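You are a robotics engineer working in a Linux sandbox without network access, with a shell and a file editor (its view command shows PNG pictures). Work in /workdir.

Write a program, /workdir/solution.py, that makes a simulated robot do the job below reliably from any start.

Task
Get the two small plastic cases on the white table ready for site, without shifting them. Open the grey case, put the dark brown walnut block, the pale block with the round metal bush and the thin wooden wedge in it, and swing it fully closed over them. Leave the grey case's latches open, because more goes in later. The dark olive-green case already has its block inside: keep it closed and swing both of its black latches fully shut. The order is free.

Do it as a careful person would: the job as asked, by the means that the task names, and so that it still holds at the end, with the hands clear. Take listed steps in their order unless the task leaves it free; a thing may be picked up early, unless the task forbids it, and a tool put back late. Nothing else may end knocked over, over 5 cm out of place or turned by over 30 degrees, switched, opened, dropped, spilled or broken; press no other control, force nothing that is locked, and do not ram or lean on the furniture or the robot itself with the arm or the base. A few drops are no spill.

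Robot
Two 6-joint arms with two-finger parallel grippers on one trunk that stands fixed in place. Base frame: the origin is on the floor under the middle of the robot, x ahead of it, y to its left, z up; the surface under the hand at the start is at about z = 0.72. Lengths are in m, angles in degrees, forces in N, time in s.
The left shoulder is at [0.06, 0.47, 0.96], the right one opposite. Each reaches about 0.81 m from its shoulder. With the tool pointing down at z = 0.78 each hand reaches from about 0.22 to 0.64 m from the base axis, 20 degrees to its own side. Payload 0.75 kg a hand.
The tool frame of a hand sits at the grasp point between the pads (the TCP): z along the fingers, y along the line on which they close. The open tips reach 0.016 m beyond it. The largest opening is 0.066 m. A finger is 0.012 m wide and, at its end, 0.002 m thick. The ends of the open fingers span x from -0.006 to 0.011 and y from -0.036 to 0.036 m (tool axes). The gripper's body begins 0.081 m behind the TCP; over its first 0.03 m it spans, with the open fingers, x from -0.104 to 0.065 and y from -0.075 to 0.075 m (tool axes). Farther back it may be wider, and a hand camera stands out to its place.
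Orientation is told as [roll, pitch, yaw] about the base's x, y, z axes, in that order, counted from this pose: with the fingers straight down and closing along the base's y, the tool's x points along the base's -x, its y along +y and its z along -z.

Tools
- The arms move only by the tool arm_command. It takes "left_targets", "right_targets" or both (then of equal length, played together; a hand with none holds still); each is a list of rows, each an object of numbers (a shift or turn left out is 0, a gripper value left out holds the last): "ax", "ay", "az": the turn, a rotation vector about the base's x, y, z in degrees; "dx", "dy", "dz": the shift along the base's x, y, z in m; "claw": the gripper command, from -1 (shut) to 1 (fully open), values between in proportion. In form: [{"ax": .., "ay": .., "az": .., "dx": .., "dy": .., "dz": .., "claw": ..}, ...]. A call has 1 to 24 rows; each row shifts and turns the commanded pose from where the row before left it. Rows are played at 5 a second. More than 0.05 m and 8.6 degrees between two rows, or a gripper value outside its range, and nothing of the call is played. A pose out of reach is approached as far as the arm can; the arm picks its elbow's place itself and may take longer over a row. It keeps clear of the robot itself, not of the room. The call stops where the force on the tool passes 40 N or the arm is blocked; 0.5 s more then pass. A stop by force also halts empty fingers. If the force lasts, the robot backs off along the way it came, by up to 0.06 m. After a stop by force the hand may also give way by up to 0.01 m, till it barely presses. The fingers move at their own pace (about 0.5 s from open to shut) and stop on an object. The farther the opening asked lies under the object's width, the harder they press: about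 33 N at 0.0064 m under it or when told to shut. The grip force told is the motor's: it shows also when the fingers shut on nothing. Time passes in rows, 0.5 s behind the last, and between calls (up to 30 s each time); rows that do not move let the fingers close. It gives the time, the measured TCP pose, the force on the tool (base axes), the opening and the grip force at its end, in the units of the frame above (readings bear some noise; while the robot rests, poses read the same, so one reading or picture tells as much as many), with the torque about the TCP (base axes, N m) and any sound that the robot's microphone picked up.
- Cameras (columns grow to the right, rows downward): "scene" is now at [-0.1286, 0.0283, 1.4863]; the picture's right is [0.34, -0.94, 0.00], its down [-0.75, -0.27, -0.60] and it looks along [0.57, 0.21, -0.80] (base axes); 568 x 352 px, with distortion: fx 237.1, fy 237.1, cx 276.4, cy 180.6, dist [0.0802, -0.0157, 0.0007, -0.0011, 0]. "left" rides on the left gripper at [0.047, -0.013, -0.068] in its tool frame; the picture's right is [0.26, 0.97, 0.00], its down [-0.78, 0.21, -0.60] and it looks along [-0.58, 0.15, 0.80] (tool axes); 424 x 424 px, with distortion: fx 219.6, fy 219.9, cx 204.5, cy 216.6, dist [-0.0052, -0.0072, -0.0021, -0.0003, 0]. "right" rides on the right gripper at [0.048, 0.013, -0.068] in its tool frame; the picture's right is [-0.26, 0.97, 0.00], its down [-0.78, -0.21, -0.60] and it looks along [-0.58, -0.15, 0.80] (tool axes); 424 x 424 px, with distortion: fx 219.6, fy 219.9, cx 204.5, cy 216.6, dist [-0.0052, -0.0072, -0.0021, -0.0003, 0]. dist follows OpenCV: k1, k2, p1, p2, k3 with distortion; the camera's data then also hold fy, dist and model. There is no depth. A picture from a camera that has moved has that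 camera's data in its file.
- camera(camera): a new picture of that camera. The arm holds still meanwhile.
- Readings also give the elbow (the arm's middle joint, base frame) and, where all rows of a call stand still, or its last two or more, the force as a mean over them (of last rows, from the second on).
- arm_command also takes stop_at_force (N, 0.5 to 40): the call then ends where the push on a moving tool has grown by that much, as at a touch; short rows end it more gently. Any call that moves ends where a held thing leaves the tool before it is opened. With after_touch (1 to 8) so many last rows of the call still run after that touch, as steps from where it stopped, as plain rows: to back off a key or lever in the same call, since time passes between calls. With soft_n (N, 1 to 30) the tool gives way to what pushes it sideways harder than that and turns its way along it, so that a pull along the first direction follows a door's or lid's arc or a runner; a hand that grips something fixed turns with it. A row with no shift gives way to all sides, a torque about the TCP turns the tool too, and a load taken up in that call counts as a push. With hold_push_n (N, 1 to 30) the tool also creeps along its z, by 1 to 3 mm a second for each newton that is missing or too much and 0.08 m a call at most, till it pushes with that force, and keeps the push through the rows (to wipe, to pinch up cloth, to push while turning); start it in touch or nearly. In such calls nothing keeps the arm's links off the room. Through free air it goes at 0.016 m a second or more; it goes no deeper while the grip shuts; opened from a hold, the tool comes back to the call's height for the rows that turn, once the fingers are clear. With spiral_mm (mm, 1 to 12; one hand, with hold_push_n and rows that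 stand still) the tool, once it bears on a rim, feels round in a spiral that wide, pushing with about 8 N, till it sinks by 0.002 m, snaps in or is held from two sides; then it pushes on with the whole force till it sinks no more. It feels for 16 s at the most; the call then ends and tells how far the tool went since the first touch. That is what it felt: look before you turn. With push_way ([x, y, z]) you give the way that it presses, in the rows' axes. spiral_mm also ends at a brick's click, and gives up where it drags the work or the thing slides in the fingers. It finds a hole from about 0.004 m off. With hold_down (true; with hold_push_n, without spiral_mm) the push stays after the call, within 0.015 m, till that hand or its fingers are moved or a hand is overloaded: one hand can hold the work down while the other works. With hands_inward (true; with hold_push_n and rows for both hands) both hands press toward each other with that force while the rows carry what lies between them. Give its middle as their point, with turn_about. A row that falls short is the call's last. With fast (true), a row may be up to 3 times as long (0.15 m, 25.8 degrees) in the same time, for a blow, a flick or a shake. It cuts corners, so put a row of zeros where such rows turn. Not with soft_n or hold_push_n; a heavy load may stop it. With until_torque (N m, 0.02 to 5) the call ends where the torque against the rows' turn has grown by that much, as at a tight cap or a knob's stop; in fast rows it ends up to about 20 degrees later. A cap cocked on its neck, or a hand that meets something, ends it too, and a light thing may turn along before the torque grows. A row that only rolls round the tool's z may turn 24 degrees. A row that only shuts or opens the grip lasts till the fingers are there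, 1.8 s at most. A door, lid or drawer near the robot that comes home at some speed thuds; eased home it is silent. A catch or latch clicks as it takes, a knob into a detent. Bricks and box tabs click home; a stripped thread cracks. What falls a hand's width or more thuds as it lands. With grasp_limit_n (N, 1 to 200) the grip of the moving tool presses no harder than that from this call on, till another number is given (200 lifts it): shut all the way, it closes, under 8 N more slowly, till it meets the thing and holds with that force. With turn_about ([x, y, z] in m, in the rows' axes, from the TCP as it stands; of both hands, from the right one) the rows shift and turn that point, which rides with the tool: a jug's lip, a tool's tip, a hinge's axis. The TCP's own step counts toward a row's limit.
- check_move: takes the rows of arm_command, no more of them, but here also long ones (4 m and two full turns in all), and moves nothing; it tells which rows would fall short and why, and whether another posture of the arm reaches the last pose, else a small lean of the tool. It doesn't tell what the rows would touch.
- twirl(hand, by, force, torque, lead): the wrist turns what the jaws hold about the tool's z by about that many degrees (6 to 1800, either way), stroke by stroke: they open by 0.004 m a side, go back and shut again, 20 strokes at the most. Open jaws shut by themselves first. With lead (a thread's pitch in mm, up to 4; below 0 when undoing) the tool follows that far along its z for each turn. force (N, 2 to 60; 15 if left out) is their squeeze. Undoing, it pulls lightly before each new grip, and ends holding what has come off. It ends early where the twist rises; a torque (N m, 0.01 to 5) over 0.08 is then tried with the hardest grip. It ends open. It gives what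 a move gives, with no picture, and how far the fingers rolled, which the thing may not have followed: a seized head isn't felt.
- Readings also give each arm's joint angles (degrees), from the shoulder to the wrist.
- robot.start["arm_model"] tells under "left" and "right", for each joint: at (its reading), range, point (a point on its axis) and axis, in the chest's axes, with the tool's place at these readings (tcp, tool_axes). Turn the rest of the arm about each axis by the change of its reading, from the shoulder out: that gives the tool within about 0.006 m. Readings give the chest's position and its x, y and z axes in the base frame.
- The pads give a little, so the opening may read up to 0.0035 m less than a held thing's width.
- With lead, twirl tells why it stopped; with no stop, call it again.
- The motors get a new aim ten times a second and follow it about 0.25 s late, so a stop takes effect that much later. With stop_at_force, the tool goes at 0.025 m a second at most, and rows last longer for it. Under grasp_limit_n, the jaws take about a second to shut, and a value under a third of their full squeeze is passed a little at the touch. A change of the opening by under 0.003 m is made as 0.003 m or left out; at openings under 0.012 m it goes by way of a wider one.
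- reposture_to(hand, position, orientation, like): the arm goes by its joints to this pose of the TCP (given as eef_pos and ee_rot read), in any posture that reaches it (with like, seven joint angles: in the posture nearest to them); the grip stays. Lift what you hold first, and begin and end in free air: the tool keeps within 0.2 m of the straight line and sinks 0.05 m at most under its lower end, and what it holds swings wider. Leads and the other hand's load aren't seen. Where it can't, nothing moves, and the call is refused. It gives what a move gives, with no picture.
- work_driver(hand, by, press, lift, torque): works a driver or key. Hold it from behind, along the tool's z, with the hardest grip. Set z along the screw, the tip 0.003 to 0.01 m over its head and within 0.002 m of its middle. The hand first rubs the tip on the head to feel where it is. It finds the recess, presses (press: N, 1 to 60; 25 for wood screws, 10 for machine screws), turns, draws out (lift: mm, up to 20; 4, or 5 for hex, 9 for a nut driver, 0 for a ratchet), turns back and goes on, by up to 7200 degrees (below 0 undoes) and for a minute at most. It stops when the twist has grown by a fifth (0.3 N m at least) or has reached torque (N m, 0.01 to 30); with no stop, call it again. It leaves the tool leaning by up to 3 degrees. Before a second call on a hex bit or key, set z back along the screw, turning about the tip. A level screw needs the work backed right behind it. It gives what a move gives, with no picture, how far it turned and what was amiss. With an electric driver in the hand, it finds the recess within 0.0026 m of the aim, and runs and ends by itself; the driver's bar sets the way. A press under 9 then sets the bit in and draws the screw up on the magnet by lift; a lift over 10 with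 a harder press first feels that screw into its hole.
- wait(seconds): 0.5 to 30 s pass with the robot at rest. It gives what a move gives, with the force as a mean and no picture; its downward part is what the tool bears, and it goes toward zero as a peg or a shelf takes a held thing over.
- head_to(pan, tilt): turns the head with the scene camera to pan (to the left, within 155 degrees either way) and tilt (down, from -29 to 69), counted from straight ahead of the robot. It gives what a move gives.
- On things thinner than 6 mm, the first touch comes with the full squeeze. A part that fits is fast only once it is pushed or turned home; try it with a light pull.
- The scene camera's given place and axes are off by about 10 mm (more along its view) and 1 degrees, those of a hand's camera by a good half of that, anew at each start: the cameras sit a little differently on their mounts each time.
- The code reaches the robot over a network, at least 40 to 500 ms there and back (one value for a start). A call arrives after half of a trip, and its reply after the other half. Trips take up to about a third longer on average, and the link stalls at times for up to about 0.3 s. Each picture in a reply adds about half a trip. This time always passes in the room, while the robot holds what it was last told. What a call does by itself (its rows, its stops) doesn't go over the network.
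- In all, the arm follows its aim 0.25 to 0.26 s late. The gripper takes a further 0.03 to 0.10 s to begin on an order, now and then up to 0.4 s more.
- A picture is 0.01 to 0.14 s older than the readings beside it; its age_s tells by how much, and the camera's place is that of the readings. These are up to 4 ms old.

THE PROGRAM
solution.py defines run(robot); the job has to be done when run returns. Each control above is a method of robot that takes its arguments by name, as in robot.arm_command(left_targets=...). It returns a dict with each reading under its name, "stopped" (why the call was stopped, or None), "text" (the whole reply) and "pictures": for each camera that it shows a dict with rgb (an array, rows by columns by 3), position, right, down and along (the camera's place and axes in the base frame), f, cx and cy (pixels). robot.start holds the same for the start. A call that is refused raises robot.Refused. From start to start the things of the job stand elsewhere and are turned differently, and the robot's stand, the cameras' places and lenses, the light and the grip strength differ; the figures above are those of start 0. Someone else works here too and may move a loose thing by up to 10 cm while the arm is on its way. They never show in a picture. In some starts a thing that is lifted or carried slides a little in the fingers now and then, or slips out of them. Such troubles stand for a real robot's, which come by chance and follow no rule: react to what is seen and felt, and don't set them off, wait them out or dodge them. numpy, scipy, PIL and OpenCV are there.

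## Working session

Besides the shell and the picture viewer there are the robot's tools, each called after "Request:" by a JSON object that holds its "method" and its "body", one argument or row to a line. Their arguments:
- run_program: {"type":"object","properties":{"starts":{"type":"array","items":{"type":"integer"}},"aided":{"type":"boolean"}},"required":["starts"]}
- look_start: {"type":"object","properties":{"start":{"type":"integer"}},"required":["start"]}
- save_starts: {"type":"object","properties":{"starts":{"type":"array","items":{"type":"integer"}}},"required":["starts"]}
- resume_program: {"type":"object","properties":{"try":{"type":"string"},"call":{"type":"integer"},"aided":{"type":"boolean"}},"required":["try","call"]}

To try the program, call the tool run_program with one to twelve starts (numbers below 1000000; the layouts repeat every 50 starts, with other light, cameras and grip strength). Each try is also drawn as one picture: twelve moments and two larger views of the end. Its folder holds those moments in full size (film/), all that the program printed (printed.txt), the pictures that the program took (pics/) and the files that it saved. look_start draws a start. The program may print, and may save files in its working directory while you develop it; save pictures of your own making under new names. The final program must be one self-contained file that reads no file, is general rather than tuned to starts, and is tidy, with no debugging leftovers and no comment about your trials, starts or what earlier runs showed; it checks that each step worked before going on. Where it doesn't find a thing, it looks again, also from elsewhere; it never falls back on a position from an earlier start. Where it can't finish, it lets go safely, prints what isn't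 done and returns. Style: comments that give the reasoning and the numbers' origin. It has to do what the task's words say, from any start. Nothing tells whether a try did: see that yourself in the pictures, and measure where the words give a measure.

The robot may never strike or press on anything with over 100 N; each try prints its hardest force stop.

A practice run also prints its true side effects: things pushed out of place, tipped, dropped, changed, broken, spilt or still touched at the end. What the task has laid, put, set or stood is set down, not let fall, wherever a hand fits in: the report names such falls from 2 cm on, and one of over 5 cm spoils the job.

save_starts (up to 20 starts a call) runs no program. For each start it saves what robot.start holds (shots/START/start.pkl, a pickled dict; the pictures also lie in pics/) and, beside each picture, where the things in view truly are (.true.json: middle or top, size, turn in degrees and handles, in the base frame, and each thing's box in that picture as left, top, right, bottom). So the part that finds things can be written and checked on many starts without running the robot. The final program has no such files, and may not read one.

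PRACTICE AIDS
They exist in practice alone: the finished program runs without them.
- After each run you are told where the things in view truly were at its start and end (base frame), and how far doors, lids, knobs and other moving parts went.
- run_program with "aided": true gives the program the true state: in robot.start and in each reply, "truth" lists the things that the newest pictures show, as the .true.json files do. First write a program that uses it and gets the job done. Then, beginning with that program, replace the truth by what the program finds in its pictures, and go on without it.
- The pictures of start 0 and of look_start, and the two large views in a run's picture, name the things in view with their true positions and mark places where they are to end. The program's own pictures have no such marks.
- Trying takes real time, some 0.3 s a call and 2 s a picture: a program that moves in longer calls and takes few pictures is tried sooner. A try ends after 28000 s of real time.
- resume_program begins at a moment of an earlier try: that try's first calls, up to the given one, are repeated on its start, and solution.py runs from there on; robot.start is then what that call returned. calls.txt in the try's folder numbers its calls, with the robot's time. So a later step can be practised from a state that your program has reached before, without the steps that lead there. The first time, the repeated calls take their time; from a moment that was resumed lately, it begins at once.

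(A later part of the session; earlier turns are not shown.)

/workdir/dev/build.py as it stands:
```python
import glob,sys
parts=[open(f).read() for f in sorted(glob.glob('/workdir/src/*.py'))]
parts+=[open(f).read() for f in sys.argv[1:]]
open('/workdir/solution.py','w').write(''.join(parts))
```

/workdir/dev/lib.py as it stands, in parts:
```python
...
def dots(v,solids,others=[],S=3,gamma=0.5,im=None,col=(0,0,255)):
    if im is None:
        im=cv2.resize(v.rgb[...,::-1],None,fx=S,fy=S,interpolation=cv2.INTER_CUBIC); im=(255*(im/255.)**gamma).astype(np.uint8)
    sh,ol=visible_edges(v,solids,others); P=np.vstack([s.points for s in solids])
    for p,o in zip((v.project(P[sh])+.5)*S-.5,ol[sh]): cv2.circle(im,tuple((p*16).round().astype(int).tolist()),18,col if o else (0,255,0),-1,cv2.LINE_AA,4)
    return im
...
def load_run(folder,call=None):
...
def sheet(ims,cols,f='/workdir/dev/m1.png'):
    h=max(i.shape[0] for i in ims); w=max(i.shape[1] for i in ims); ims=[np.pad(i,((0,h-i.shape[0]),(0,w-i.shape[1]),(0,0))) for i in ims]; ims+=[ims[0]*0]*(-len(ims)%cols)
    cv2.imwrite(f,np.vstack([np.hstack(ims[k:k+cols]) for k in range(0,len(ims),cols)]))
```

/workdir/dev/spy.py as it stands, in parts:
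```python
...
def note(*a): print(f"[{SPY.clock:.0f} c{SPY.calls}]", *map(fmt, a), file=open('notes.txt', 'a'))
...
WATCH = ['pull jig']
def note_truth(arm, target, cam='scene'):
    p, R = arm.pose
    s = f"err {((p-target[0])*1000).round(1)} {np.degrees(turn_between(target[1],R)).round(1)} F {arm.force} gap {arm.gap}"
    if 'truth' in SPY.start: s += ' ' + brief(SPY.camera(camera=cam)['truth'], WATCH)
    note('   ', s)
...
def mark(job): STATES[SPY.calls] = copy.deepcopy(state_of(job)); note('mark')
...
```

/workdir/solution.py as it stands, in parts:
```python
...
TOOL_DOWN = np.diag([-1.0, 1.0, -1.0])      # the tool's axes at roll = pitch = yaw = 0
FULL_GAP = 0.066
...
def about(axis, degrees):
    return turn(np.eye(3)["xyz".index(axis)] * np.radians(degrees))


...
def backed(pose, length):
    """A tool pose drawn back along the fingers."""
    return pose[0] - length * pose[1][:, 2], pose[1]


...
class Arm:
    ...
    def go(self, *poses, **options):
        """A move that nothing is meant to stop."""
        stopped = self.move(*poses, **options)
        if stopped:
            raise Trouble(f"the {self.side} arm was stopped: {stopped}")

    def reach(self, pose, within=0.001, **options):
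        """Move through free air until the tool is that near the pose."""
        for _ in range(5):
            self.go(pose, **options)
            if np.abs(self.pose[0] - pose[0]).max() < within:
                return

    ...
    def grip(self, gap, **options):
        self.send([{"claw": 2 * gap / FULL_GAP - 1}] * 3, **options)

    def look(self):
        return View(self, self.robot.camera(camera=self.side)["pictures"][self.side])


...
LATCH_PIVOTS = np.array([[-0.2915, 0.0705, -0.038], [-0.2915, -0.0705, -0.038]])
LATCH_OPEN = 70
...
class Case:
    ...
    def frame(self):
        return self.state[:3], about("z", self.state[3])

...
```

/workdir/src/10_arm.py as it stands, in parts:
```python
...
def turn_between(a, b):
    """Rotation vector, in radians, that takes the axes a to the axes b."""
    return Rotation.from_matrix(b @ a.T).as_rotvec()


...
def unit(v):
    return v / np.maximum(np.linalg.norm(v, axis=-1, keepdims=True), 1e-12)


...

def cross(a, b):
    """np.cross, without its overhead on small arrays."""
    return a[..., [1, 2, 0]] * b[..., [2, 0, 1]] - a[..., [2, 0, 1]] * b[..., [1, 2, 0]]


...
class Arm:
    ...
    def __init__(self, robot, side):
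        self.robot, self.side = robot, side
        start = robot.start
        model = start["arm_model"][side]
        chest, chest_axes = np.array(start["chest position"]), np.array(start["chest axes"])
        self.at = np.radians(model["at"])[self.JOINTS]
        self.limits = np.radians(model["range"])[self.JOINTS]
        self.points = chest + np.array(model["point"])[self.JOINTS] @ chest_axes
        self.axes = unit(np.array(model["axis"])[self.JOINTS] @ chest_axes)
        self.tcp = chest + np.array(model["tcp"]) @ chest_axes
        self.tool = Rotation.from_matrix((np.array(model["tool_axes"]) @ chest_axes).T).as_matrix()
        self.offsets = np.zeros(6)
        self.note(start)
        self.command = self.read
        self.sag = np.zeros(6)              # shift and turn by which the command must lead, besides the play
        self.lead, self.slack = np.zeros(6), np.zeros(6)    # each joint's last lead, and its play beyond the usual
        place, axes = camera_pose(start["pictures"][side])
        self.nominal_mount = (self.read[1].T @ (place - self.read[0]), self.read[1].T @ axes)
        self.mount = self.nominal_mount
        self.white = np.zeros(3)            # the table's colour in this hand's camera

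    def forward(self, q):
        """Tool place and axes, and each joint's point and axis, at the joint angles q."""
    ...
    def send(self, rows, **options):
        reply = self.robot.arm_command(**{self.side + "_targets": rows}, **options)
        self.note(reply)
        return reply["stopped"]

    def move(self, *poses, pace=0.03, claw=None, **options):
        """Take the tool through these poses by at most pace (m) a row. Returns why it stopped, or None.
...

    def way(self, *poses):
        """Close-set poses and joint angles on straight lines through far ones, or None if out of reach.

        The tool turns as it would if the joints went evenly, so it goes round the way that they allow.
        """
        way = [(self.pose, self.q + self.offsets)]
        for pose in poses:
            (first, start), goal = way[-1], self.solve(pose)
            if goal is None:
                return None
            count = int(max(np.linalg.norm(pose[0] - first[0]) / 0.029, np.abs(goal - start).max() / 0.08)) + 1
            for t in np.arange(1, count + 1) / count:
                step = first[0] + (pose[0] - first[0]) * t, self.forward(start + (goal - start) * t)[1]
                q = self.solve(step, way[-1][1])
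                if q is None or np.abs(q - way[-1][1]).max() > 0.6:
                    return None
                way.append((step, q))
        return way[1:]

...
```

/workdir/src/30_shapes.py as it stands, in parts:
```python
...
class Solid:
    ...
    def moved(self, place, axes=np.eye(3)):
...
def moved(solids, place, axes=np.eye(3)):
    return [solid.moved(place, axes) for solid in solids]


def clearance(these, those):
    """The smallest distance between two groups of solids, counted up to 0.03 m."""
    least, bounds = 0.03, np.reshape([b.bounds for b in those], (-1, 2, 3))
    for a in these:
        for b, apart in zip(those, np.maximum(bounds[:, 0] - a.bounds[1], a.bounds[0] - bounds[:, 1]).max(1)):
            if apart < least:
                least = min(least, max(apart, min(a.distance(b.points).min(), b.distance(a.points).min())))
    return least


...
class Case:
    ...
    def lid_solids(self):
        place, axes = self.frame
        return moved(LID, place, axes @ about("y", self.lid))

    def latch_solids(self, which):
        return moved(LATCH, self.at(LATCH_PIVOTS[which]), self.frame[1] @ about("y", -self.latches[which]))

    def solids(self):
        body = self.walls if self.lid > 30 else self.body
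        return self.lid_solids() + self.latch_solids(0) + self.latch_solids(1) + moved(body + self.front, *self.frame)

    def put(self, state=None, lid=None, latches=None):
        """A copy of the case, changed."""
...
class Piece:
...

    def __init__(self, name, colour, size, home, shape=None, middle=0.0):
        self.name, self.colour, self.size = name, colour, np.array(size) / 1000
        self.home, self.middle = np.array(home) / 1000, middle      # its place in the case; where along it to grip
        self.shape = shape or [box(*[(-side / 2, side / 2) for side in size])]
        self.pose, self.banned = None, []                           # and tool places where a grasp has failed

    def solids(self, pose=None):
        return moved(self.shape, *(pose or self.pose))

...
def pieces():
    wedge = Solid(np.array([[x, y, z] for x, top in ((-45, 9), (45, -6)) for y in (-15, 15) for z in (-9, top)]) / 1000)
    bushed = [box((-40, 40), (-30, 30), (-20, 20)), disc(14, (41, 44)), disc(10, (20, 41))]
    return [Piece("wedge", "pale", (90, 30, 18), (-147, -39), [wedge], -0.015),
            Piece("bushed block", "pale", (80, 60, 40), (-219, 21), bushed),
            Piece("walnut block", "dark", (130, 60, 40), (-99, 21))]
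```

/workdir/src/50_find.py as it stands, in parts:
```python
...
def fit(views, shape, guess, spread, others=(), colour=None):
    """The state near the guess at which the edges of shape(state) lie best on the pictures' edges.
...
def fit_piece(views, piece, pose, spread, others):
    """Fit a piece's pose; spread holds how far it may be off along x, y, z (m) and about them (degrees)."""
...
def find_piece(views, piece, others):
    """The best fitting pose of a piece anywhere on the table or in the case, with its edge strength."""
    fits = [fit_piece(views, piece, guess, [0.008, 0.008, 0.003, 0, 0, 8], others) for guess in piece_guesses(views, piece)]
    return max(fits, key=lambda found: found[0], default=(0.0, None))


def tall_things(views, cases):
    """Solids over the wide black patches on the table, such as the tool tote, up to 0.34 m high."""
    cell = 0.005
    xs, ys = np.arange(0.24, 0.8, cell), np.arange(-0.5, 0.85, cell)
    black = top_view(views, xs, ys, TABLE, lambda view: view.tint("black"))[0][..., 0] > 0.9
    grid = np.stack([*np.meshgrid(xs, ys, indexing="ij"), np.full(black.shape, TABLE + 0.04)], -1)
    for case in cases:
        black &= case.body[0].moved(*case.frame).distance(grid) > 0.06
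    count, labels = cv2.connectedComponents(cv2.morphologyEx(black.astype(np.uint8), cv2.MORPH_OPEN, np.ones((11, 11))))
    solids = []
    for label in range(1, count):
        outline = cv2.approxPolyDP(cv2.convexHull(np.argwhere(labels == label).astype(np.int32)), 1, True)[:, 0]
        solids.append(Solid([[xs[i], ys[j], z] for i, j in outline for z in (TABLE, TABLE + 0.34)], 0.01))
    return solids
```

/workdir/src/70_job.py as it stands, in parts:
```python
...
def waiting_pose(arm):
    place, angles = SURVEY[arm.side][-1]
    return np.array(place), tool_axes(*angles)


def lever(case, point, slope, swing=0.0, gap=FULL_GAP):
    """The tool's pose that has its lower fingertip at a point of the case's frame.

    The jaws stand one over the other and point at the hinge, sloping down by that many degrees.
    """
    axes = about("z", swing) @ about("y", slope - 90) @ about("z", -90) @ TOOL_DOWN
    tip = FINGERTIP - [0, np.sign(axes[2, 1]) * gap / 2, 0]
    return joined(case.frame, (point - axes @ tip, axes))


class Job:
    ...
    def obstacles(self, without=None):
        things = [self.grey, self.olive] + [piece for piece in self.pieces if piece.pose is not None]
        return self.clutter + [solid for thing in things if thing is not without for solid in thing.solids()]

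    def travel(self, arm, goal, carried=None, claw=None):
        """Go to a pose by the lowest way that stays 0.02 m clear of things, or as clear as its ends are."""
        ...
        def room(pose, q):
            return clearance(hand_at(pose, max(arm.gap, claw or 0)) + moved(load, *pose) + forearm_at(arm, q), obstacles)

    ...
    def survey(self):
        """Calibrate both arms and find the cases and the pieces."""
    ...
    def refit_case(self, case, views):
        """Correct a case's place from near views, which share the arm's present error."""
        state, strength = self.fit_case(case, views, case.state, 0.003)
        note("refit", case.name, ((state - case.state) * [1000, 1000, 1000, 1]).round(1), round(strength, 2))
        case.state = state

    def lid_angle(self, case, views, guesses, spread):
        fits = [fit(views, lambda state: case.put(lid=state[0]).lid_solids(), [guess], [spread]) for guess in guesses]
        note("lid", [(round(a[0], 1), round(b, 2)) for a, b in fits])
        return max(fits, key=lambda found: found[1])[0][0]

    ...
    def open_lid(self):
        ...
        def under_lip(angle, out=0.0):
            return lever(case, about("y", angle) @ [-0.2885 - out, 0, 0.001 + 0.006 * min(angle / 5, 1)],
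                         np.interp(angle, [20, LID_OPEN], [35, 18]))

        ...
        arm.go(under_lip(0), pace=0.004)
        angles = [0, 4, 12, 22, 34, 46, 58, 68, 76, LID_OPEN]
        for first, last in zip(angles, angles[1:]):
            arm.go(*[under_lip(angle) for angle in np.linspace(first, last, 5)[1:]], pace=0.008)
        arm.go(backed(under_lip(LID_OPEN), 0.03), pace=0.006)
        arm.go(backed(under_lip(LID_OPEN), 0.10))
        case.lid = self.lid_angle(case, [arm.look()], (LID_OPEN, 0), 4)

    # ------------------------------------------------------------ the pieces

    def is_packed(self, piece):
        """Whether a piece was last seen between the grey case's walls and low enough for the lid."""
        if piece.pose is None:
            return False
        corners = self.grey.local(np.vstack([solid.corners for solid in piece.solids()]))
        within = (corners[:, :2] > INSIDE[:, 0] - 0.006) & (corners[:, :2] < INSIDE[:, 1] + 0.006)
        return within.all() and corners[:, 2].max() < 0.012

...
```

```bash
cd /workdir && python3 - <<'E'
import re
p='src/70_job.py'; s=open(p).read()
s=s.replace('''def lever(case, point, slope, swing=0.0, gap=FULL_GAP):
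    """The tool's pose that has its lower fingertip at a point of the case's frame.

    The jaws stand one over the other and point at the hinge, sloping down by that many degrees.
    """
    axes = about("z", swing) @ about("y", slope - 90) @ about("z", -90) @ TOOL_DOWN
''','''def lever(arm, case, point, slope, gap=FULL_GAP):
    """The tool's pose that has its lower fingertip at a point of the case's frame.

    The jaws stand one over the other and point at the hinge, sloping down by that many degrees.
    Each hand is rolled to the side on which its wrist has room.
    """
    axes = about("y", slope - 90) @ about("z", -90 if arm.side == "left" else 90) @ TOOL_DOWN
''')
s=s.replace("return lever(case, about(","return lever(arm, case, about(")
s=s.replace('''    # ------------------------------------------------------------ the pieces
''','''    def close_lid(self):
        arm, case = self.left, self.grey

        def under_rim(angle, slope, depth, gap, drop=0.0):
            """The lower pad bears the lid's front wall, that far behind its tip."""
            edge = about("y", angle) @ [-0.276 if angle > slope else -0.2825, 0, 0]
            return lever(arm, case, edge + about("y", slope) @ [depth, 0, -drop], slope, gap)

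        wide = under_rim(case.lid, 5, 0.018, 0.04, 0.011)
        self.travel(arm, backed(wide, 0.10), claw=0.04)
        views = [arm.look()]
        arm.reach(backed(wide, 0.045), 0.002)
        case.lid = self.lid_angle(case, views + [arm.look()], [case.lid], 3)
        wide = under_rim(case.lid, 5, 0.018, 0.04, 0.011)
        arm.reach(backed(wide, 0.03), 0.001, pace=0.01)
        arm.go(wide, pace=0.008); note_truth(arm, wide)
        arm.grip(0, grasp_limit_n=4); note_truth(arm, wide)
        for angle in (76, 70, 63, 56):
            pose = under_rim(angle, 5, 0.018, arm.gap)
            arm.go(pose, pace=0.008); note_truth(arm, pose)
        for angle, slope, gap in ((53, 8, 0.025), (50, 14, 0.033), (46, 22, 0.045), (42, 30, 0.058), (36, 35, FULL_GAP)):
            pose = under_rim(angle, slope, 0.018, gap)
            arm.go(pose, pace=0.008, claw=gap, grasp_limit_n=200); note_truth(arm, pose)
        for first, last in ((36, 24), (24, 12), (12, 6), (6, 3)):
            poses = [under_rim(angle, 35, 0.018, FULL_GAP) for angle in np.linspace(first, last, 4)[1:]]
            arm.go(*poses, pace=0.008); note_truth(arm, poses[-1])
        for x in (-0.278, -0.286, -0.294, -0.305):
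            pose = lever(arm, case, np.array([x, 0, 0.004]), 35)
            arm.go(pose, pace=0.003); note_truth(arm, pose)
        case.lid = 0.0
        arm.go(backed(pose, 0.04), pace=0.01)
        self.lid_angle(case, [arm.look()], (0, 4), 1)

    # ------------------------------------------------------------ the olive case's latches

    def shut_latch(self, which):
        arm, case = self.right, self.olive

        def behind(angle, out=0.0):
            off = np.interp(angle, [0, 10, 30, 55, 70], [0.001, 0.0025, 0.0062, 0.0095, 0.0127]) + out
            return lever(arm, case, LATCH_PIVOTS[which] + about("y", -angle) @ [-off, 0, 0.042], 35)

        self.travel(arm, backed(behind(LATCH_OPEN, 0.007), 0.10), claw=FULL_GAP)
        views = [arm.look()]
        arm.reach(backed(behind(LATCH_OPEN, 0.007), 0.04), 0.002)
        self.refit_case(case, views + [arm.look()])
        arm.reach(backed(behind(LATCH_OPEN, 0.007), 0.025), 0.001, pace=0.01)
        arm.go(behind(LATCH_OPEN, 0.007), pace=0.006)
        for angle in (62, 50, 38, 28, 20, 14, 10, 6, 2, -2):
            arm.go(behind(angle), pace=0.004); note(angle); note_truth(arm, behind(angle), 'right')
            if "click" in arm.reply["text"]:
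                break
        arm.go(behind(angle, 0.01), pace=0.004)
        arm.go(backed(behind(angle, 0.01), 0.04), pace=0.01)
        case.latches[which] = 0
        arm.look()

    # ------------------------------------------------------------ the pieces
''')
open(p,'w').write(s)
E
cat > dev/e4.py <<'E'
def main(robot):
    job = Job(robot); job.survey(); mark(job)
    WATCH[:] = ['hinge jig', 'latch']
    for k in (1, 0): job.shut_latch(k); mark(job)
    note(job.right.reply['text'], list(job.right.reply))
    job.travel(job.right, waiting_pose(job.right))
    WATCH[:] = ['pull jig']
    job.open_lid(); mark(job)
    job.close_lid()
E
python3 dev/build.py dev/spy.py dev/e4.py && python3 -c "import ast;ast.parse(open('solution.py').read())"
```

```text
(no output)
```

Request:
{"method": "run_program", "body": {
  "starts": [0],
  "aided": true
}}

```text
start 0: the program ran to its end; ended at 206 s after 156 calls; force stops 0; side effects: none; picture: runs/021_start0/film.png
truly, at the start (base frame, m): rough walnut block middle [0.409, 0.458, 0.74], turned -28.0 degrees; bushed block middle [0.309, 0.268, 0.741], turned 85.0 degrees; left latch middle [0.374, 0.03, 0.804], turned to 70.0 degrees (shut 0.0, open 70.0); right latch middle [0.374, -0.111, 0.804], turned to 70.0 degrees (shut 0.0, open 70.0); oak wedge middle [0.303, 0.121, 0.729], turned 101.0 degrees; left latch middle [0.364, 0.324, 0.765], turned to 70.0 degrees (shut 0.0, open 70.0); brass bush middle [0.308, 0.268, 0.765], slid to 0.0 (shut 0.0, open 0.016); pull jig case lid middle [0.537, 0.255, 0.815], turned to -0.0 degrees (shut 0.0, open 105.0); hinge jig case lid middle [0.548, -0.04, 0.854], turned to -0.0 degrees (shut 0.0, open 105.0); right latch middle [0.365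, 0.183, 0.765], turned to 70.0 degrees (shut 0.0, open 70.0); pull jig case middle [0.519, 0.255, 0.757], turned -90.0 degrees; shop rag middle [0.468, 0.201, 0.721], its own corners [[0.613, 0.09, 0.721], [0.572, 0.345, 0.721], [0.332, 0.31, 0.721], [0.373, 0.054, 0.721]], 100% lying open; hinge jig case middle [0.529, -0.04, 0.776], turned -90.0 degrees; nut driver middle [0.335, 0.629, 0.853], turned 90.0 degrees; battery pack middle [0.712, 0.31, 0.758], turned 90.0 degrees
truly, at the end (base frame, m): rough walnut block middle [0.409, 0.458, 0.74], turned -28.0 degrees; bushed block middle [0.309, 0.268, 0.741], turned 85.0 degrees; left latch middle [0.401, 0.03, 0.825], turned to 0.1 degrees (shut 0.0, open 70.0); right latch middle [0.401, -0.111, 0.824], turned to 0.0 degrees (shut 0.0, open 70.0); oak wedge middle [0.303, 0.121, 0.729], turned 101.0 degrees; brass bush middle [0.308, 0.268, 0.765], slid to 0.0 (shut 0.0, open 0.016); left latch middle [0.364, 0.322, 0.765], turned to 70.0 degrees (shut 0.0, open 70.0); right latch middle [0.366, 0.181, 0.765], turned to 70.0 degrees (shut 0.0, open 70.0); shop rag middle [0.468, 0.201, 0.721], its own corners [[0.613, 0.09, 0.721], [0.572, 0.345, 0.721], [0.332, 0.31, 0.721], [0.373, 0.054, 0.721]], 100% lying open; pull jig case lid middle [0.538, 0.255, 0.815], turned to -0.0 degrees (shut 0.0, open 105.0); pull jig case middle [0.52, 0.254, 0.757], turned -89.0 degrees; hinge jig case lid middle [0.548, -0.04, 0.854], turned to -0.0 degrees (shut 0.0, open 105.0); hinge jig case middle [0.529, -0.04, 0.776], turned -90.0 degrees; battery pack middle [0.712, 0.31, 0.758], turned 90.0 degrees
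truly, parts that move: left latch turns from 0 (shut) to 70 (open) degrees: 70 at the start, 0.1 to 70 on the way, 0.1 at the end; right latch turns from 0 (shut) to 70 (open) degrees: 70 at the start, 0 to 70 on the way, 0 at the end; left latch turns from 0 (shut) to 70 (open) degrees: 70 at the start, 70 to 70 on the way, 70 at the end; brass bush slides from 0 (shut) to 16 (open) mm: 0 at the start, 0 to 0 on the way, 0 at the end; pull jig case lid turns from 0 (shut) to 105 (open) degrees: -0 at the start, -0 to 84.2 on the way, -0 at the end; hinge jig case lid turns from 0 (shut) to 105 (open) degrees: -0 at the start, -0 to -0 on the way, -0 at the end; right latch turns from 0 (shut) to 70 (open) degrees: 70 at the start, 70 to 70 on the way, 70 at the end; right latch turns from 0 (shut) to 70 (open) degrees: 70 at the start, 70 to 70 on the way, 70 at the end
cpu 20
```

```bash
cd /workdir && cat runs/021_start0/notes.txt | cut -c1-260 | sed 's/| left atch 70.0//g; s/| rightatch 70.0//g; s/hinge lid -0.0//'
```

```text
[40 c35] calibration 0.96 [0.0008 0.0008]
[40 c35] grey case [0.6866 0.2541 0.7939 0.2574] 0.62
[40 c35] olive case [ 0.6958 -0.0426  0.8326 -0.316 ] 0.57
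[40 c35] walnut block [414.1 458.5 740.8] yaw 151.9 tilt 0.0 0.77
[40 c35] bushed block [313.  267.5 740.4] yaw 84.8 tilt 0.0 0.49
[40 c35] wedge [306.9 120.3 728.8] yaw 101.6 tilt 0.0 0.59
[40 c35] mark
[65 c40] refit olive case [-4.7 -0.3  1.1 -0.5] 0.51
[71 c44] 62
[71 c45]     err [-0.5  0.6 -0.5] [-0.2  0.3 -0.3] F [ 0.1 -1.7 -8.6] gap 0.066 left atch 70.0 | rightatch 61.9 |  | hingecase [529 -40 776] -90.0 0  
[72 c46] 50
[72 c47]     err [-1.5  0.2 -1.7] [-0.1  0.  -0.3] F [ 2.4  8.5 -8.7] gap 0.066 left atch 70.0 | rightatch 51.2 |  | hingecase [529 -40 776] -90.0 0  
[74 c48] 38
[74 c49]     err [1.5 0.8 1.5] [0.4 0.  0. ] F [ 0.8  4.1 -9.5] gap 0.066 left atch 70.0 | rightatch 34.4 |  | hingecase [529 -40 776] -90.0 0  
[76 c50] 28
[76 c51]     err [-0.8  0.9 -0.6] [-0.1  0.   0.2] F [-1.4 -2.7 -8.7] gap 0.066 left atch 70.0 | rightatch 27.6 |  | hingecase [529 -40 776] -90.0 0  
[77 c52] 20
[77 c53]     err [-0.3 -0.9 -0.2] [-0.2 -0.1  0.1] F [ -0.9   0.  -10.1] gap 0.066 left atch 70.0 | rightatch 18.9 |  | hingecase [529 -40 776] -90.0 0  
[79 c54] 14
[79 c55]     err [-0.2 -1.6 -0.3] [-0.   0.  -0.1] F [ -6.4 -10.6   3.9] gap 0.066 left atch 70.0 | rightatch 13.2 |  | hingecase [529 -40 776] -90.0 0  
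[80 c56] HEARD click
[80 c56] 10
[80 c57]     err [ 0.2  0.3 -0.2] [-0.   0.  -0.1] F [ -6.1 -10.8   3.3] gap 0.066 left atch 70.0 | rightatch 0.1 |  | hingecase [529 -40 776] -90.0 0  
[83 c60] mark
[88 c64] refit olive case [-0.9 -2.   0.5 -0.1] 0.5
[94 c68] 62
[94 c69]     err [-0.8 -0.5 -0.3] [-0.2  0.1  0.2] F [ 0.5 -1.3 -8.7] gap 0.066 left atch 61.8 | rightatch 0.1  |  | hingecase [529 -40 776] -90.0 0 
[96 c70] 50
[96 c71]     err [-1.1  0.9 -1.1] [ 0.1 -0.  -0. ] F [ 0.9  1.3 -9.5] gap 0.066 left atch 50.9 | rightatch 0.1  |  | hingecase [529 -40 776] -90.0 0 
[98 c72] 38
[98 c73]     err [ 0.2  2.2 -0.2] [ 0.1 -0.1  0.1] F [ 0.2  1.5 -9.3] gap 0.066 left atch 37.1 | rightatch 0.1  |  | hingecase [529 -40 776] -90.0 0 
[99 c74] 28
[99 c75]     err [0.8 0.7 0.7] [ 0.3  0.2 -0. ] F [-1.2  0.9 -7.2] gap 0.066 left atch 25.7 | rightatch 0.1  |  | hingecase [529 -40 776] -90.0 0 
[101 c76] 20
[101 c77]     err [ 0.4 -0.7 -0.4] [-0.  -0.2  0.1] F [-2.2 -3.8 -4.7] gap 0.066 left atch 18.9 | rightatch 0.1 |   | hingecase [529 -40 776] -90.0 0 
[102 c78] 14
[102 c79]     err [ 0.3 -0.5  1.7] [ 0.1 -0.3 -0. ] F [ -6.9 -17.2   3.3] gap 0.066 left atch 9.8 | rightatch 0.0 |   | hingecase [529 -40 776] -90.0 0 
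[103 c80] HEARD click
[103 c80] 10
[103 c81]     err [0.1 0.5 1.7] [ 0.1 -0.1  0.1] F [-3.7 -8.   3.2] gap 0.066 left atch 0.1 | rightatch 0.0 |   | hingecase [529 -40 776] -90.0 0 
[107 c84] mark
[107 c84] clock: 106.7
left_eef_pos: [0.297, 0.3631, 1.0304]
left_ee_rot: [-1.4, 8.8, -0.7]
left_wrist_force: [0.9, 0.0, 0.4]
left_wrist_torque: [0.01, -0.02, 0.01]
left_finger_gap: 0.066
left_grasp_force: 0.2
left_joint angles: [20.9, -13.3, 0.0, 110.5, 4.4, 90.6, 20.0]
left_elbow: [0.0502, 0.4739, 1.2659]
right_eef_pos: [0.3502, 0.0401, 0.9021]
right_ee_rot: [-56.9, -0.4, 89.2]
right_wrist_force: [6.7, 20.4, -5.9]
right_wrist_torque: [0.18, 0.0, 0.33]
right_finger_gap: 0.066
right_grasp_force: 0.1
right_joint angles: [76.5, 44.3, 0.0, 69.7, -62.7, 66.9, 14.8]
right_elbow: [0.1191, -0.2251, 1.1329]
right joints allow a turn about the tool's z of: [160.0, -190.0]
chest position: [0.0, -0.0001, 0.96]
chest axes: [[1.0, 0.0, 0.0], [0.0, 1.0, 0.0], [0.0, 0.0, 1.0]]
head pan, tilt: [19.9, 52.9] ['stopped', 'text', 'clock', 'left_eef_pos', 'left_ee_rot', 'left_wrist_force', 'left_wrist_torque', 'left_finger_gap', 'left_grasp_force', 'left_joint angles', 'left_elbow', 'right_eef_pos', 'right_ee_rot', 'right_wrist_force', 'r
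[121 c91] refit grey case [ 3.2 -0.1 -0.3 -0.2] 0.58
[150 c107] lid [(np.float64(82.2), 0.47), (np.float64(0.0), 0.0)]
[150 c107] mark
[156 c111] lid [(np.float64(85.0), 0.35)]
[163 c118]     err [ 0.5 -0.1 -2.8] [-0.2  0.2 -0.2] F [-14.5   6.7   0.2] gap 0.04 pull  lid 83.7 | pull case [519 255 758] -89.0 0
[169 c120]     err [ 2.  -0.9 -0.8] [ 0.2  0.1 -0.3] F [-8.7  4.   1.9] gap 0.0244 pull  lid 84.2 | pull case [520 255 757] -89.0 1
[172 c122]     err [-0.9 -0.9  1.1] [ 0.1 -0.1  0.3] F [12.8 -5.3  0.2] gap 0.0169 pull  lid 75.2 | pull case [519 255 758] -90.0 1
[174 c124]     err [ 0.2 -1.4  4.6] [ 0.1 -0.2 -0.4] F [14.7 -8.4 -0.4] gap 0.0174 pull  lid 69.3 | pull case [519 255 758] -90.0 1
[176 c126]     err [-0.9 -0.7  4.3] [-0.  -0.3 -0.4] F [11.9 -8.2 -0.6] gap 0.0174 pull  lid 62.1 | pull case [519 255 758] -89.0 1
[178 c128]     err [-2.6 -1.2  3.5] [ 0.2 -0.8 -0.2] F [10.1 -9.  -0.1] gap 0.0187 pull  lid 54.9 | pull case [519 255 758] -90.0 1
[180 c130]     err [-0.   3.  -7.1] [0.1 0.8 0.3] F [11.3 -8.8 -6.5] gap 0.0247 pull  lid 49.5 | pull case [520 255 758] -90.0 0
[182 c132]     err [ 1.4  0.1 -1.9] [-0.3  0.3  0.2] F [  5.   -2.9 -10.4] gap 0.033 pull  lid 48.3 | pull case [519 255 758] -90.0 0
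[184 c134]     err [-0.  -1.3  0.2] [-0.2  0.1 -0.1] F [  3.   -2.4 -10.2] gap 0.0452 pull  lid 45.3 | pull case [519 255 758] -90.0 0
[186 c136]     err [-0.1  1.   1.4] [-0.5 -0.   0.1] F [  1.4  -3.3 -10.5] gap 0.0585 pull  lid 41.6 | pull case [519 255 758] -90.0 0
[188 c138]     err [-1.3  1.3  1. ] [-0.1 -0.1  0.3] F [1.  0.  2.3] gap 0.0655 pull  lid 35.5 | pull case [519 255 757] -90.0 0
[190 c140]     err [-0.3  2.8  3.9] [-0.1 -0.1  0.4] F [ 1.3 -1.   4.6] gap 0.0655 pull  lid 24.2 | pull case [519 255 757] -90.0 0
[193 c142]     err [-1.5 -0.6 -0.7] [-0.2  0.1 -0.2] F [ 3.  -0.7  5.5] gap 0.0655 pull  lid 11.1 | pull case [520 254 758] -89.0 0
[196 c144]     err [-1.1 -0.2 -0.8] [ 0.2  0.1 -0.1] F [1.  0.6 5.8] gap 0.0655 pull  lid 5.1 | pull case [520 254 758] -89.0 0
[197 c146]     err [-0.1  0.1  1. ] [-0.3 -0.3 -0.1] F [ 2.3 -0.9  5.6] gap 0.0658 pull  lid 2.4 | pull case [520 254 758] -89.0 0
[199 c148]     err [ 1.4  1.4 -1.1] [-0.1 -0.1 -0.1] F [  8.3  -7.6 -11.5] gap 0.0658 pull  lid 1.2 | pull case [520 254 758] -89.0 0
[201 c150]     err [-0.1  0.   0.3] [ 0.6 -0.2 -0. ] F [  8.2  -6.5 -12.5] gap 0.0655 pull  lid 0.3 | pull case [520 254 758] -89.0 0
[202 c152]     err [ 0.5 -1.1  2. ] [ 0.4 -0.  -0. ] F [  7.6  -7.6 -10.1] gap 0.0655 pull  lid -0.0 | pull case [520 254 757] -89.0 0
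[204 c154]     err [-0.1 -0.6  1.6] [ 0.2  0.1 -0.6] F [  7.3  -8.3 -10.5] gap 0.0655 pull  lid -0.0 | pull case [520 254 757] -89.0 0
[206 c156] lid [(np.float64(-0.1), 0.51), (np.float64(2.5), 0.46)]
```

View /workdir/runs/021_start0/film.png

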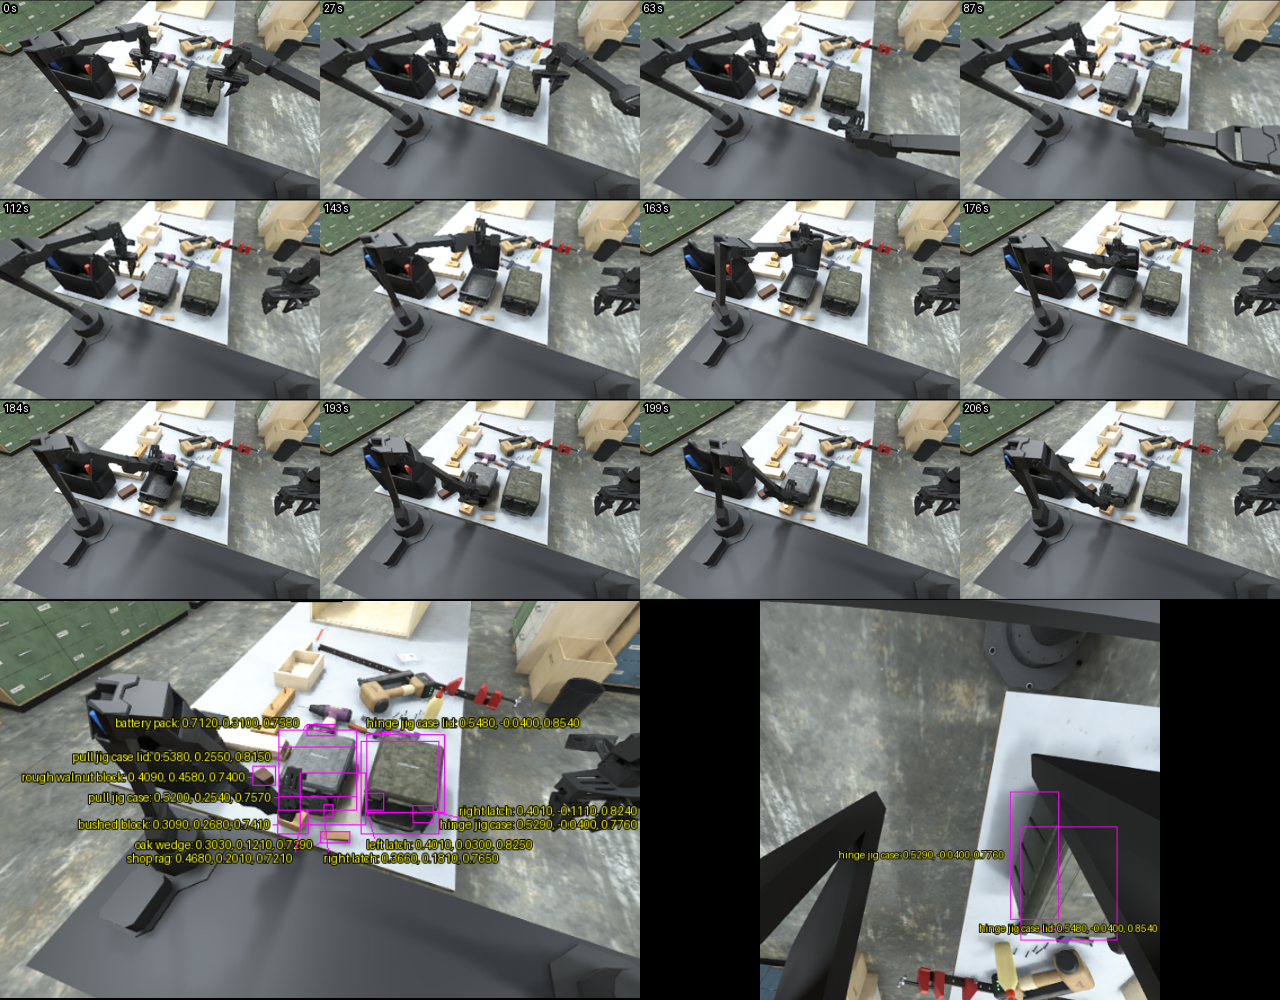

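```bash
cd /workdir && cat > dev/t31.py <<'E'
from lib import *
job,V=load_run('021_start0'); print(list(V))
c=job.grey
for n in (107,109,111,119,121):
    if n not in V: continue
    print(n,[(g,)+tuple(np.round([s[0],k],2)) for g in (76,79,82,85,88) for s,k in [fit([V[n]],lambda s:c.put(lid=s[0]).lid_solids(),[g],[1.0])]])
n=156; print([(g,)+tuple(np.round([s[0],k],2)) for g in (0,1,2,4,8) for s,k in [fit([V[n]],lambda s:c.put(lid=s[0]).lid_solids(),[g],[.3])]])
o=job.olive; ims=[]
for n in (38,40,60,62,64,84):
    if n not in V: continue
    for w in (0,1):
        others=o.lid_solids()+moved(o.body+o.front,*o.frame)
        print(n,w,[tuple(np.round([s[0],k],2).tolist()) for g in (0,15,35,55,70) for s,k in [fit([V[n]],lambda s:o.put(latches=[s[0]]*2).latch_solids(w),[g],[2],others)]])
for n in (40,60,84): ims.append(dots(V[n],o.solids(),S=2)[::2,::2] if 0 else cv2.resize(dots(V[n],o.latch_solids(0)+o.latch_solids(1),S=2),(560,560),interpolation=cv2.INTER_AREA))
for n in (107,111,156): ims.append(cv2.resize(dots(V[n],c.put(lid=82 if n<150 else 0).lid_solids(),S=2),(560,560),interpolation=cv2.INTER_AREA))
sheet(ims,3)
E
cd dev && python3 t31.py | sed 's/np.float64//g'
```

```text
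['left', 'right', 3, 5, 7, 9, 11, 13, 15, 17, 19, 21, 23, 25, 27, 29, 31, 33, 35, 38, 40, 60, 62, 64, 84, 89, 91, 107, 109, 111, 156]
107 [(76, (76.58), (0.39)), (79, (77.91), (0.34)), (82, (82.23), (0.47)), (85, (83.69), (0.37)), (88, (89.91), (0.26))]
109 [(76, (74.44), (0.28)), (79, (78.82), (0.19)), (82, (83.65), (0.42)), (85, (86.34), (0.43)), (88, (83.92), (0.44))]
111 [(76, (74.09), (0.22)), (79, (78.27), (0.25)), (82, (82.13), (0.24)), (85, (85.69), (0.18)), (88, (88.73), (0.23))]
[(0, (-0.07), (0.51)), (1, (-0.04), (0.52)), (2, (2.49), (0.46)), (4, (4.0), (0.27)), (8, (8.55), (0.28))]
38 0 [(0.27, 0.37), (6.78, 0.31), (34.82, 0.18), (57.86, 0.42), (70.81, 0.45)]
38 1 [(2.78, 0.31), (9.22, 0.41), (33.11, 0.29), (58.36, 0.35), (70.25, 0.52)]
40 0 [(5.55, 0.3), (10.59, 0.26), (31.01, 0.23), (57.82, 0.38), (70.09, 0.5)]
40 1 [(-6.42, 0.26), (13.88, 0.33), (32.06, 0.28), (58.09, 0.3), (69.67, 0.49)]
60 0 [(-0.53, 0.28), (14.46, 0.18), (32.53, 0.19), (59.92, 0.34), (68.9, 0.49)]
60 1 [(-0.25, 0.49), (12.56, 0.43), (37.37, 0.15), (56.98, 0.16), (73.45, 0.2)]
62 0 [(1.61, 0.38), (10.74, 0.49), (33.91, 0.34), (55.43, 0.31), (70.11, 0.55)]
62 1 [(0.0, 0.0), (15.0, 0.0), (35.0, 0.0), (55.0, 0.0), (70.0, 0.0)]
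64 0 [(1.16, 0.23), (13.5, 0.34), (32.21, 0.24), (60.7, 0.38), (70.2, 0.5)]
64 1 [(0.0, 0.0), (15.0, 0.0), (35.0, 0.0), (55.0, 0.0), (70.0, 0.0)]
84 0 [(-0.65, 0.49), (12.2, 0.47), (30.54, 0.25), (51.37, 0.14), (75.29, 0.16)]
84 1 [(0.0, 0.0), (15.0, 0.0), (35.0, 0.0), (55.0, 0.0), (70.0, 0.0)]
```

View /workdir/dev/m1.png

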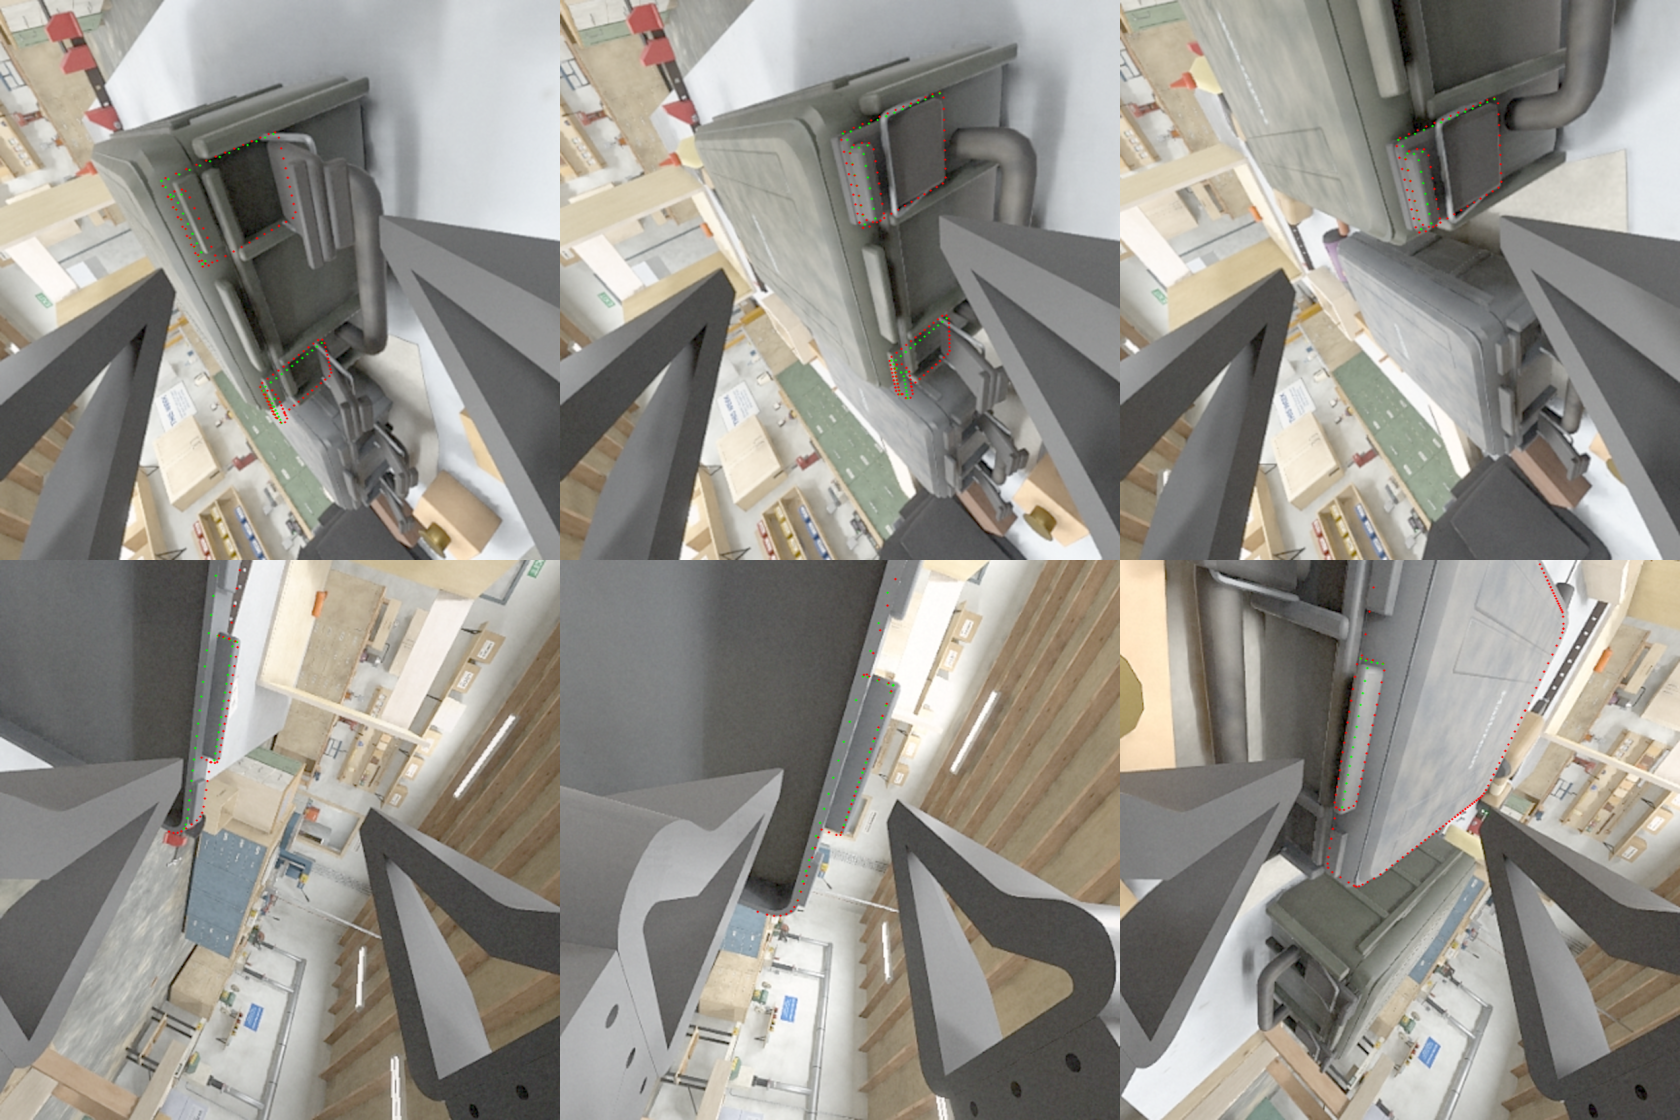

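```bash
cd /workdir && cat > dev/t31.py <<'E'
from lib import *
job,V=load_run('021_start0')
c=job.grey
for n in ([107],[109],[111],[109,111]):
    print(n,[(g,)+tuple(np.round([s[0],s[1]*1000,s[2]*1000,k],2).tolist()) for g in (76,82,88) for s,k in [fit([V[i] for i in n],lambda s:c.put(c.state+[0,s[1],s[2],0],lid=s[0]).lid_solids(),[g,0,0],[2.0,.003,.003])]])
E
cd dev && python3 t31.py
```

```text
[107] [(76, 81.32, 1.77, 2.71, 0.48), (82, 82.28, 1.63, -0.2, 0.54), (88, 82.27, 1.56, -0.28, 0.53)]
[109] [(76, 74.62, 3.74, 5.43, 0.49), (82, 81.71, 2.29, 2.26, 0.56), (88, 82.06, 1.79, 2.78, 0.57)]
[111] [(76, 76.23, 2.77, 2.15, 0.44), (82, 81.91, 1.18, 1.57, 0.57), (88, 82.09, 1.08, 1.61, 0.52)]
[109, 111] [(76, 81.9, 1.43, 1.54, 0.54), (82, 81.93, 1.35, 1.75, 0.59), (88, 82.04, 1.39, 1.76, 0.57)]
```

```bash
cd /workdir && python3 - <<'E'
p='src/10_arm.py'; s=open(p).read()
s=s.replace('''        self.note(reply)
        return reply["stopped"]
''','''        self.note(reply)
        self.heard += str(reply.get("heard", ""))
        return reply["stopped"]
''')
s=s.replace('''        self.white = np.zeros(3)            # the table's colour in this hand's camera
''','''        self.white = np.zeros(3)            # the table's colour in this hand's camera
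        self.heard = ""
''')
s=s.replace('''    def way(self, *poses):
''','''    def feel(self, pose, pace):
        """A short move; says whether it arrived or something held it back.

        The joints give about 0.5 mm for each newton, which tells a touch better than the force reading does.
        """
        way, learnt = unit(pose[0] - self.pose[0]), (self.sag.copy(), self.slack.copy())
        self.go(pose, pace=pace)
        note("   feel", ((self.pose[0] - pose[0]) * 1000).round(1), self.force)
        if (pose[0] - self.pose[0]) @ way < 0.006:
            return True
        self.sag, self.slack = learnt
        return False

    def way(self, *poses):
''')
open(p,'w').write(s)

p='src/30_shapes.py'; s=open(p).read()
s=s.replace('''    def __init__(self, name, colour, size, home, shape=None, middle=0.0):
        self.name, self.colour, self.size = name, colour, np.array(size) / 1000
''','''    def __init__(self, name, colour, least, size, home, shape=None, middle=0.0):
        self.name, self.colour, self.size = name, colour, np.array(size) / 1000
        self.least = least                                          # the edge strength that counts as seeing it
''')
s=s.replace('"pale", (90, 30, 18)','"pale", 0.36, (90, 30, 18)').replace('"pale", (80, 60, 40)','"pale", 0.28, (80, 60, 40)').replace('"dark", (130','"dark", 0.45, (130')
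open(p,'w').write(s)

p='src/50_find.py'; s=open(p).read()
s=s.replace('''def tall_things(''','''def follow_piece(views, piece, others):
    """Like find_piece, for near views of a piece that is expected at its last pose but may have been moved.

    Its long edges fit as well when it has been pushed lengthwise, so those places are tried too.
    """
    place, axes = piece.pose
    fits = [fit_piece(views, piece, (place + shift * axes[:, 0], axes), [0.005, 0.005, 0.002, 0, 0, 3], others)
            for shift in np.arange(-6, 7) * 0.016]
    fits.append(find_piece(views, piece, others))
    strength, pose = max(fits, key=lambda found: found[0] + 0.04 * (found[0] and apart(found[1], piece.pose) < 0.012))
    return fit_piece(views, piece, pose, [0.002, 0.002, 0.002, 0, 0, 1.5], others) if strength else (0.0, None)


def tall_things(''')
open(p,'w').write(s)

p='src/10_arm.py'; s=open(p).read()
s=s.replace('''def cross(a, b):''','''def apart(a, b):
    """How far two poses differ, at the most, for points 0.05 m from their origin."""
    return np.linalg.norm(a[0] - b[0]) + 0.05 * np.linalg.norm(turn_between(a[1], b[1]))


def cross(a, b):''')
open(p,'w').write(s)
p='src/30_shapes.py'; s=open(p).read()
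s=s.replace("for b, apart in zip(","for b, between in zip(").replace("if apart < least:","if between < least:").replace("max(apart, min(a.dist","max(between, min(a.dist")
open(p,'w').write(s)
E
cat > dev/t32.py <<'E'
from lib import *
rng=np.random.default_rng(0)
for run,items in (('019_start0',((0,58,(61,63)),(1,84,(89,91)),(2,112,(115,117)))),('019_start10',((0,53,(56,58)),(1,76,(81,84)),(2,101,(105,107))))):
  for k,m,calls in items:
    job,V=load_run(run,m); p=job.pieces[k]; p0=p.pose
    for n in calls:
        t=time.time(); p.pose=p0; s,ref=follow_piece([V[n]],p,job.obstacles(p)); out=[]
        for _ in range(6):
            a=rng.uniform(0,6.28); d=rng.uniform(0.015,0.1); p.pose=(ref[0]+d*np.array([np.cos(a),np.sin(a),0]),about('z',rng.uniform(-30,30))@ref[1])
            s2,q=follow_piece([V[n]],p,job.obstacles(p)); out.append((round(s2,2),round(np.linalg.norm(q[0]-ref[0])*1000) if q else None))
        p.pose=p0
        oth=[(o.name[:3],)+(lambda r:(round(r[0],2),r[1] and round(np.linalg.norm(r[1][0]-o.pose[0])*1000)))(follow_piece([V[n]],o,job.obstacles(o))) for o in job.pieces if o is not p]
        print(p.name,n,round(s,2),(ref[0]*1000).round(),out,oth,round((time.time()-t)/9,1))
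E
cd dev && python3 t32.py
```

```text
wedge 61 0.52 [308. 121. 729.] [(0.51, 0), (0.51, 0), (0.51, 0), (0.51, 0), (0.51, 0), (0.51, 0)] [('bus', 0.19, 503), ('wal', 0.0, None)] 0.4
wedge 63 0.53 [309. 121. 729.] [(0.53, 0), (0.53, 0), (0.53, 0), (0.53, 0), (0.53, 0), (0.53, 0)] [('bus', 0.15, 140), ('wal', 0.0, None)] 0.4
bushed block 89 0.43 [313. 267. 740.] [(0.43, 1), (0.43, 1), (0.43, 1), (0.43, 1), (0.43, 1), (0.43, 1)] [('wed', 0.58, 221), ('wal', 0.66, 1)] 0.6
bushed block 91 0.44 [313. 267. 740.] [(0.44, 0), (0.44, 0), (0.44, 0), (0.44, 0), (0.44, 0), (0.44, 0)] [('wed', 0.55, 219), ('wal', 0.65, 3)] 0.6
walnut block 115 0.72 [414. 457. 742.] [(0.72, 0), (0.72, 0), (0.72, 0), (0.72, 0), (0.72, 0), (0.72, 0)] [('wed', 0.28, 233), ('bus', 0.16, 200)] 0.4
walnut block 117 0.74 [415. 457. 742.] [(0.74, 0), (0.74, 0), (0.74, 0), (0.74, 0), (0.74, 0), (0.74, 0)] [('wed', 0.27, 234), ('bus', 0.18, 200)] 0.4
wedge 56 0.46 [306. 145. 729.] [(0.46, 0), (0.46, 0), (0.46, 0), (0.46, 0), (0.46, 0), (0.46, 0)] [('bus', 0.11, 131), ('wal', 0.0, None)] 0.4
wedge 58 0.5 [306. 145. 729.] [(0.5, 0), (0.5, 0), (0.5, 0), (0.5, 0), (0.5, 0), (0.5, 0)] [('bus', 0.21, 121), ('wal', 0.0, None)] 0.4
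bushed block 81 0.41 [300. 291. 739.] [(0.41, 0), (0.41, 0), (0.41, 0), (0.41, 0), (0.41, 0), (0.41, 0)] [('wed', 0.44, 267), ('wal', 0.5, 10)] 0.5
bushed block 84 0.39 [300. 291. 740.] [(0.39, 0), (0.39, 0), (0.39, 0), (0.39, 0), (0.39, 0), (0.39, 0)] [('wed', 0.47, 271), ('wal', 0.0, 49)] 0.5
walnut block 105 0.67 [339. 405. 740.] [(0.67, 0), (0.67, 0), (0.67, 0), (0.67, 0), (0.67, 0), (0.67, 0)] [('wed', 0.37, 98), ('bus', 0.41, 4)] 0.4
walnut block 107 0.71 [339. 405. 740.] [(0.71, 0), (0.71, 0), (0.71, 0), (0.71, 0), (0.71, 0), (0.71, 0)] [('wed', 0.0, None), ('bus', 0.14, 332)] 0.4
```

```bash
cd /workdir && cat > dev/t33.py <<'E'
from lib import *
ims=[]
for run,m,n in (('019_start0',84,89),('019_start10',76,81),('019_start10',101,105)):
    job,V=load_run(run,m); p=job.pieces[0]; s,q=follow_piece([V[n]],p,job.obstacles(p)); print(s,q[0].round(3),q[1][2].round(2))
    ims.append(cv2.resize(dots(V[n],p.solids(q),job.obstacles(p),S=2,gamma=.8),(530,530),interpolation=cv2.INTER_AREA))
sheet(ims,3)
E
cd dev && python3 t33.py
```

```text
0.5785257197454245 [0.333 0.281 0.73 ] [-0. -0.  1.]
0.4431900932568739 [0.279 0.288 0.731] [ 0. -0.  1.]
0.3679605821768443 [0.44  0.234 0.734] [-0.  0.  1.]
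```

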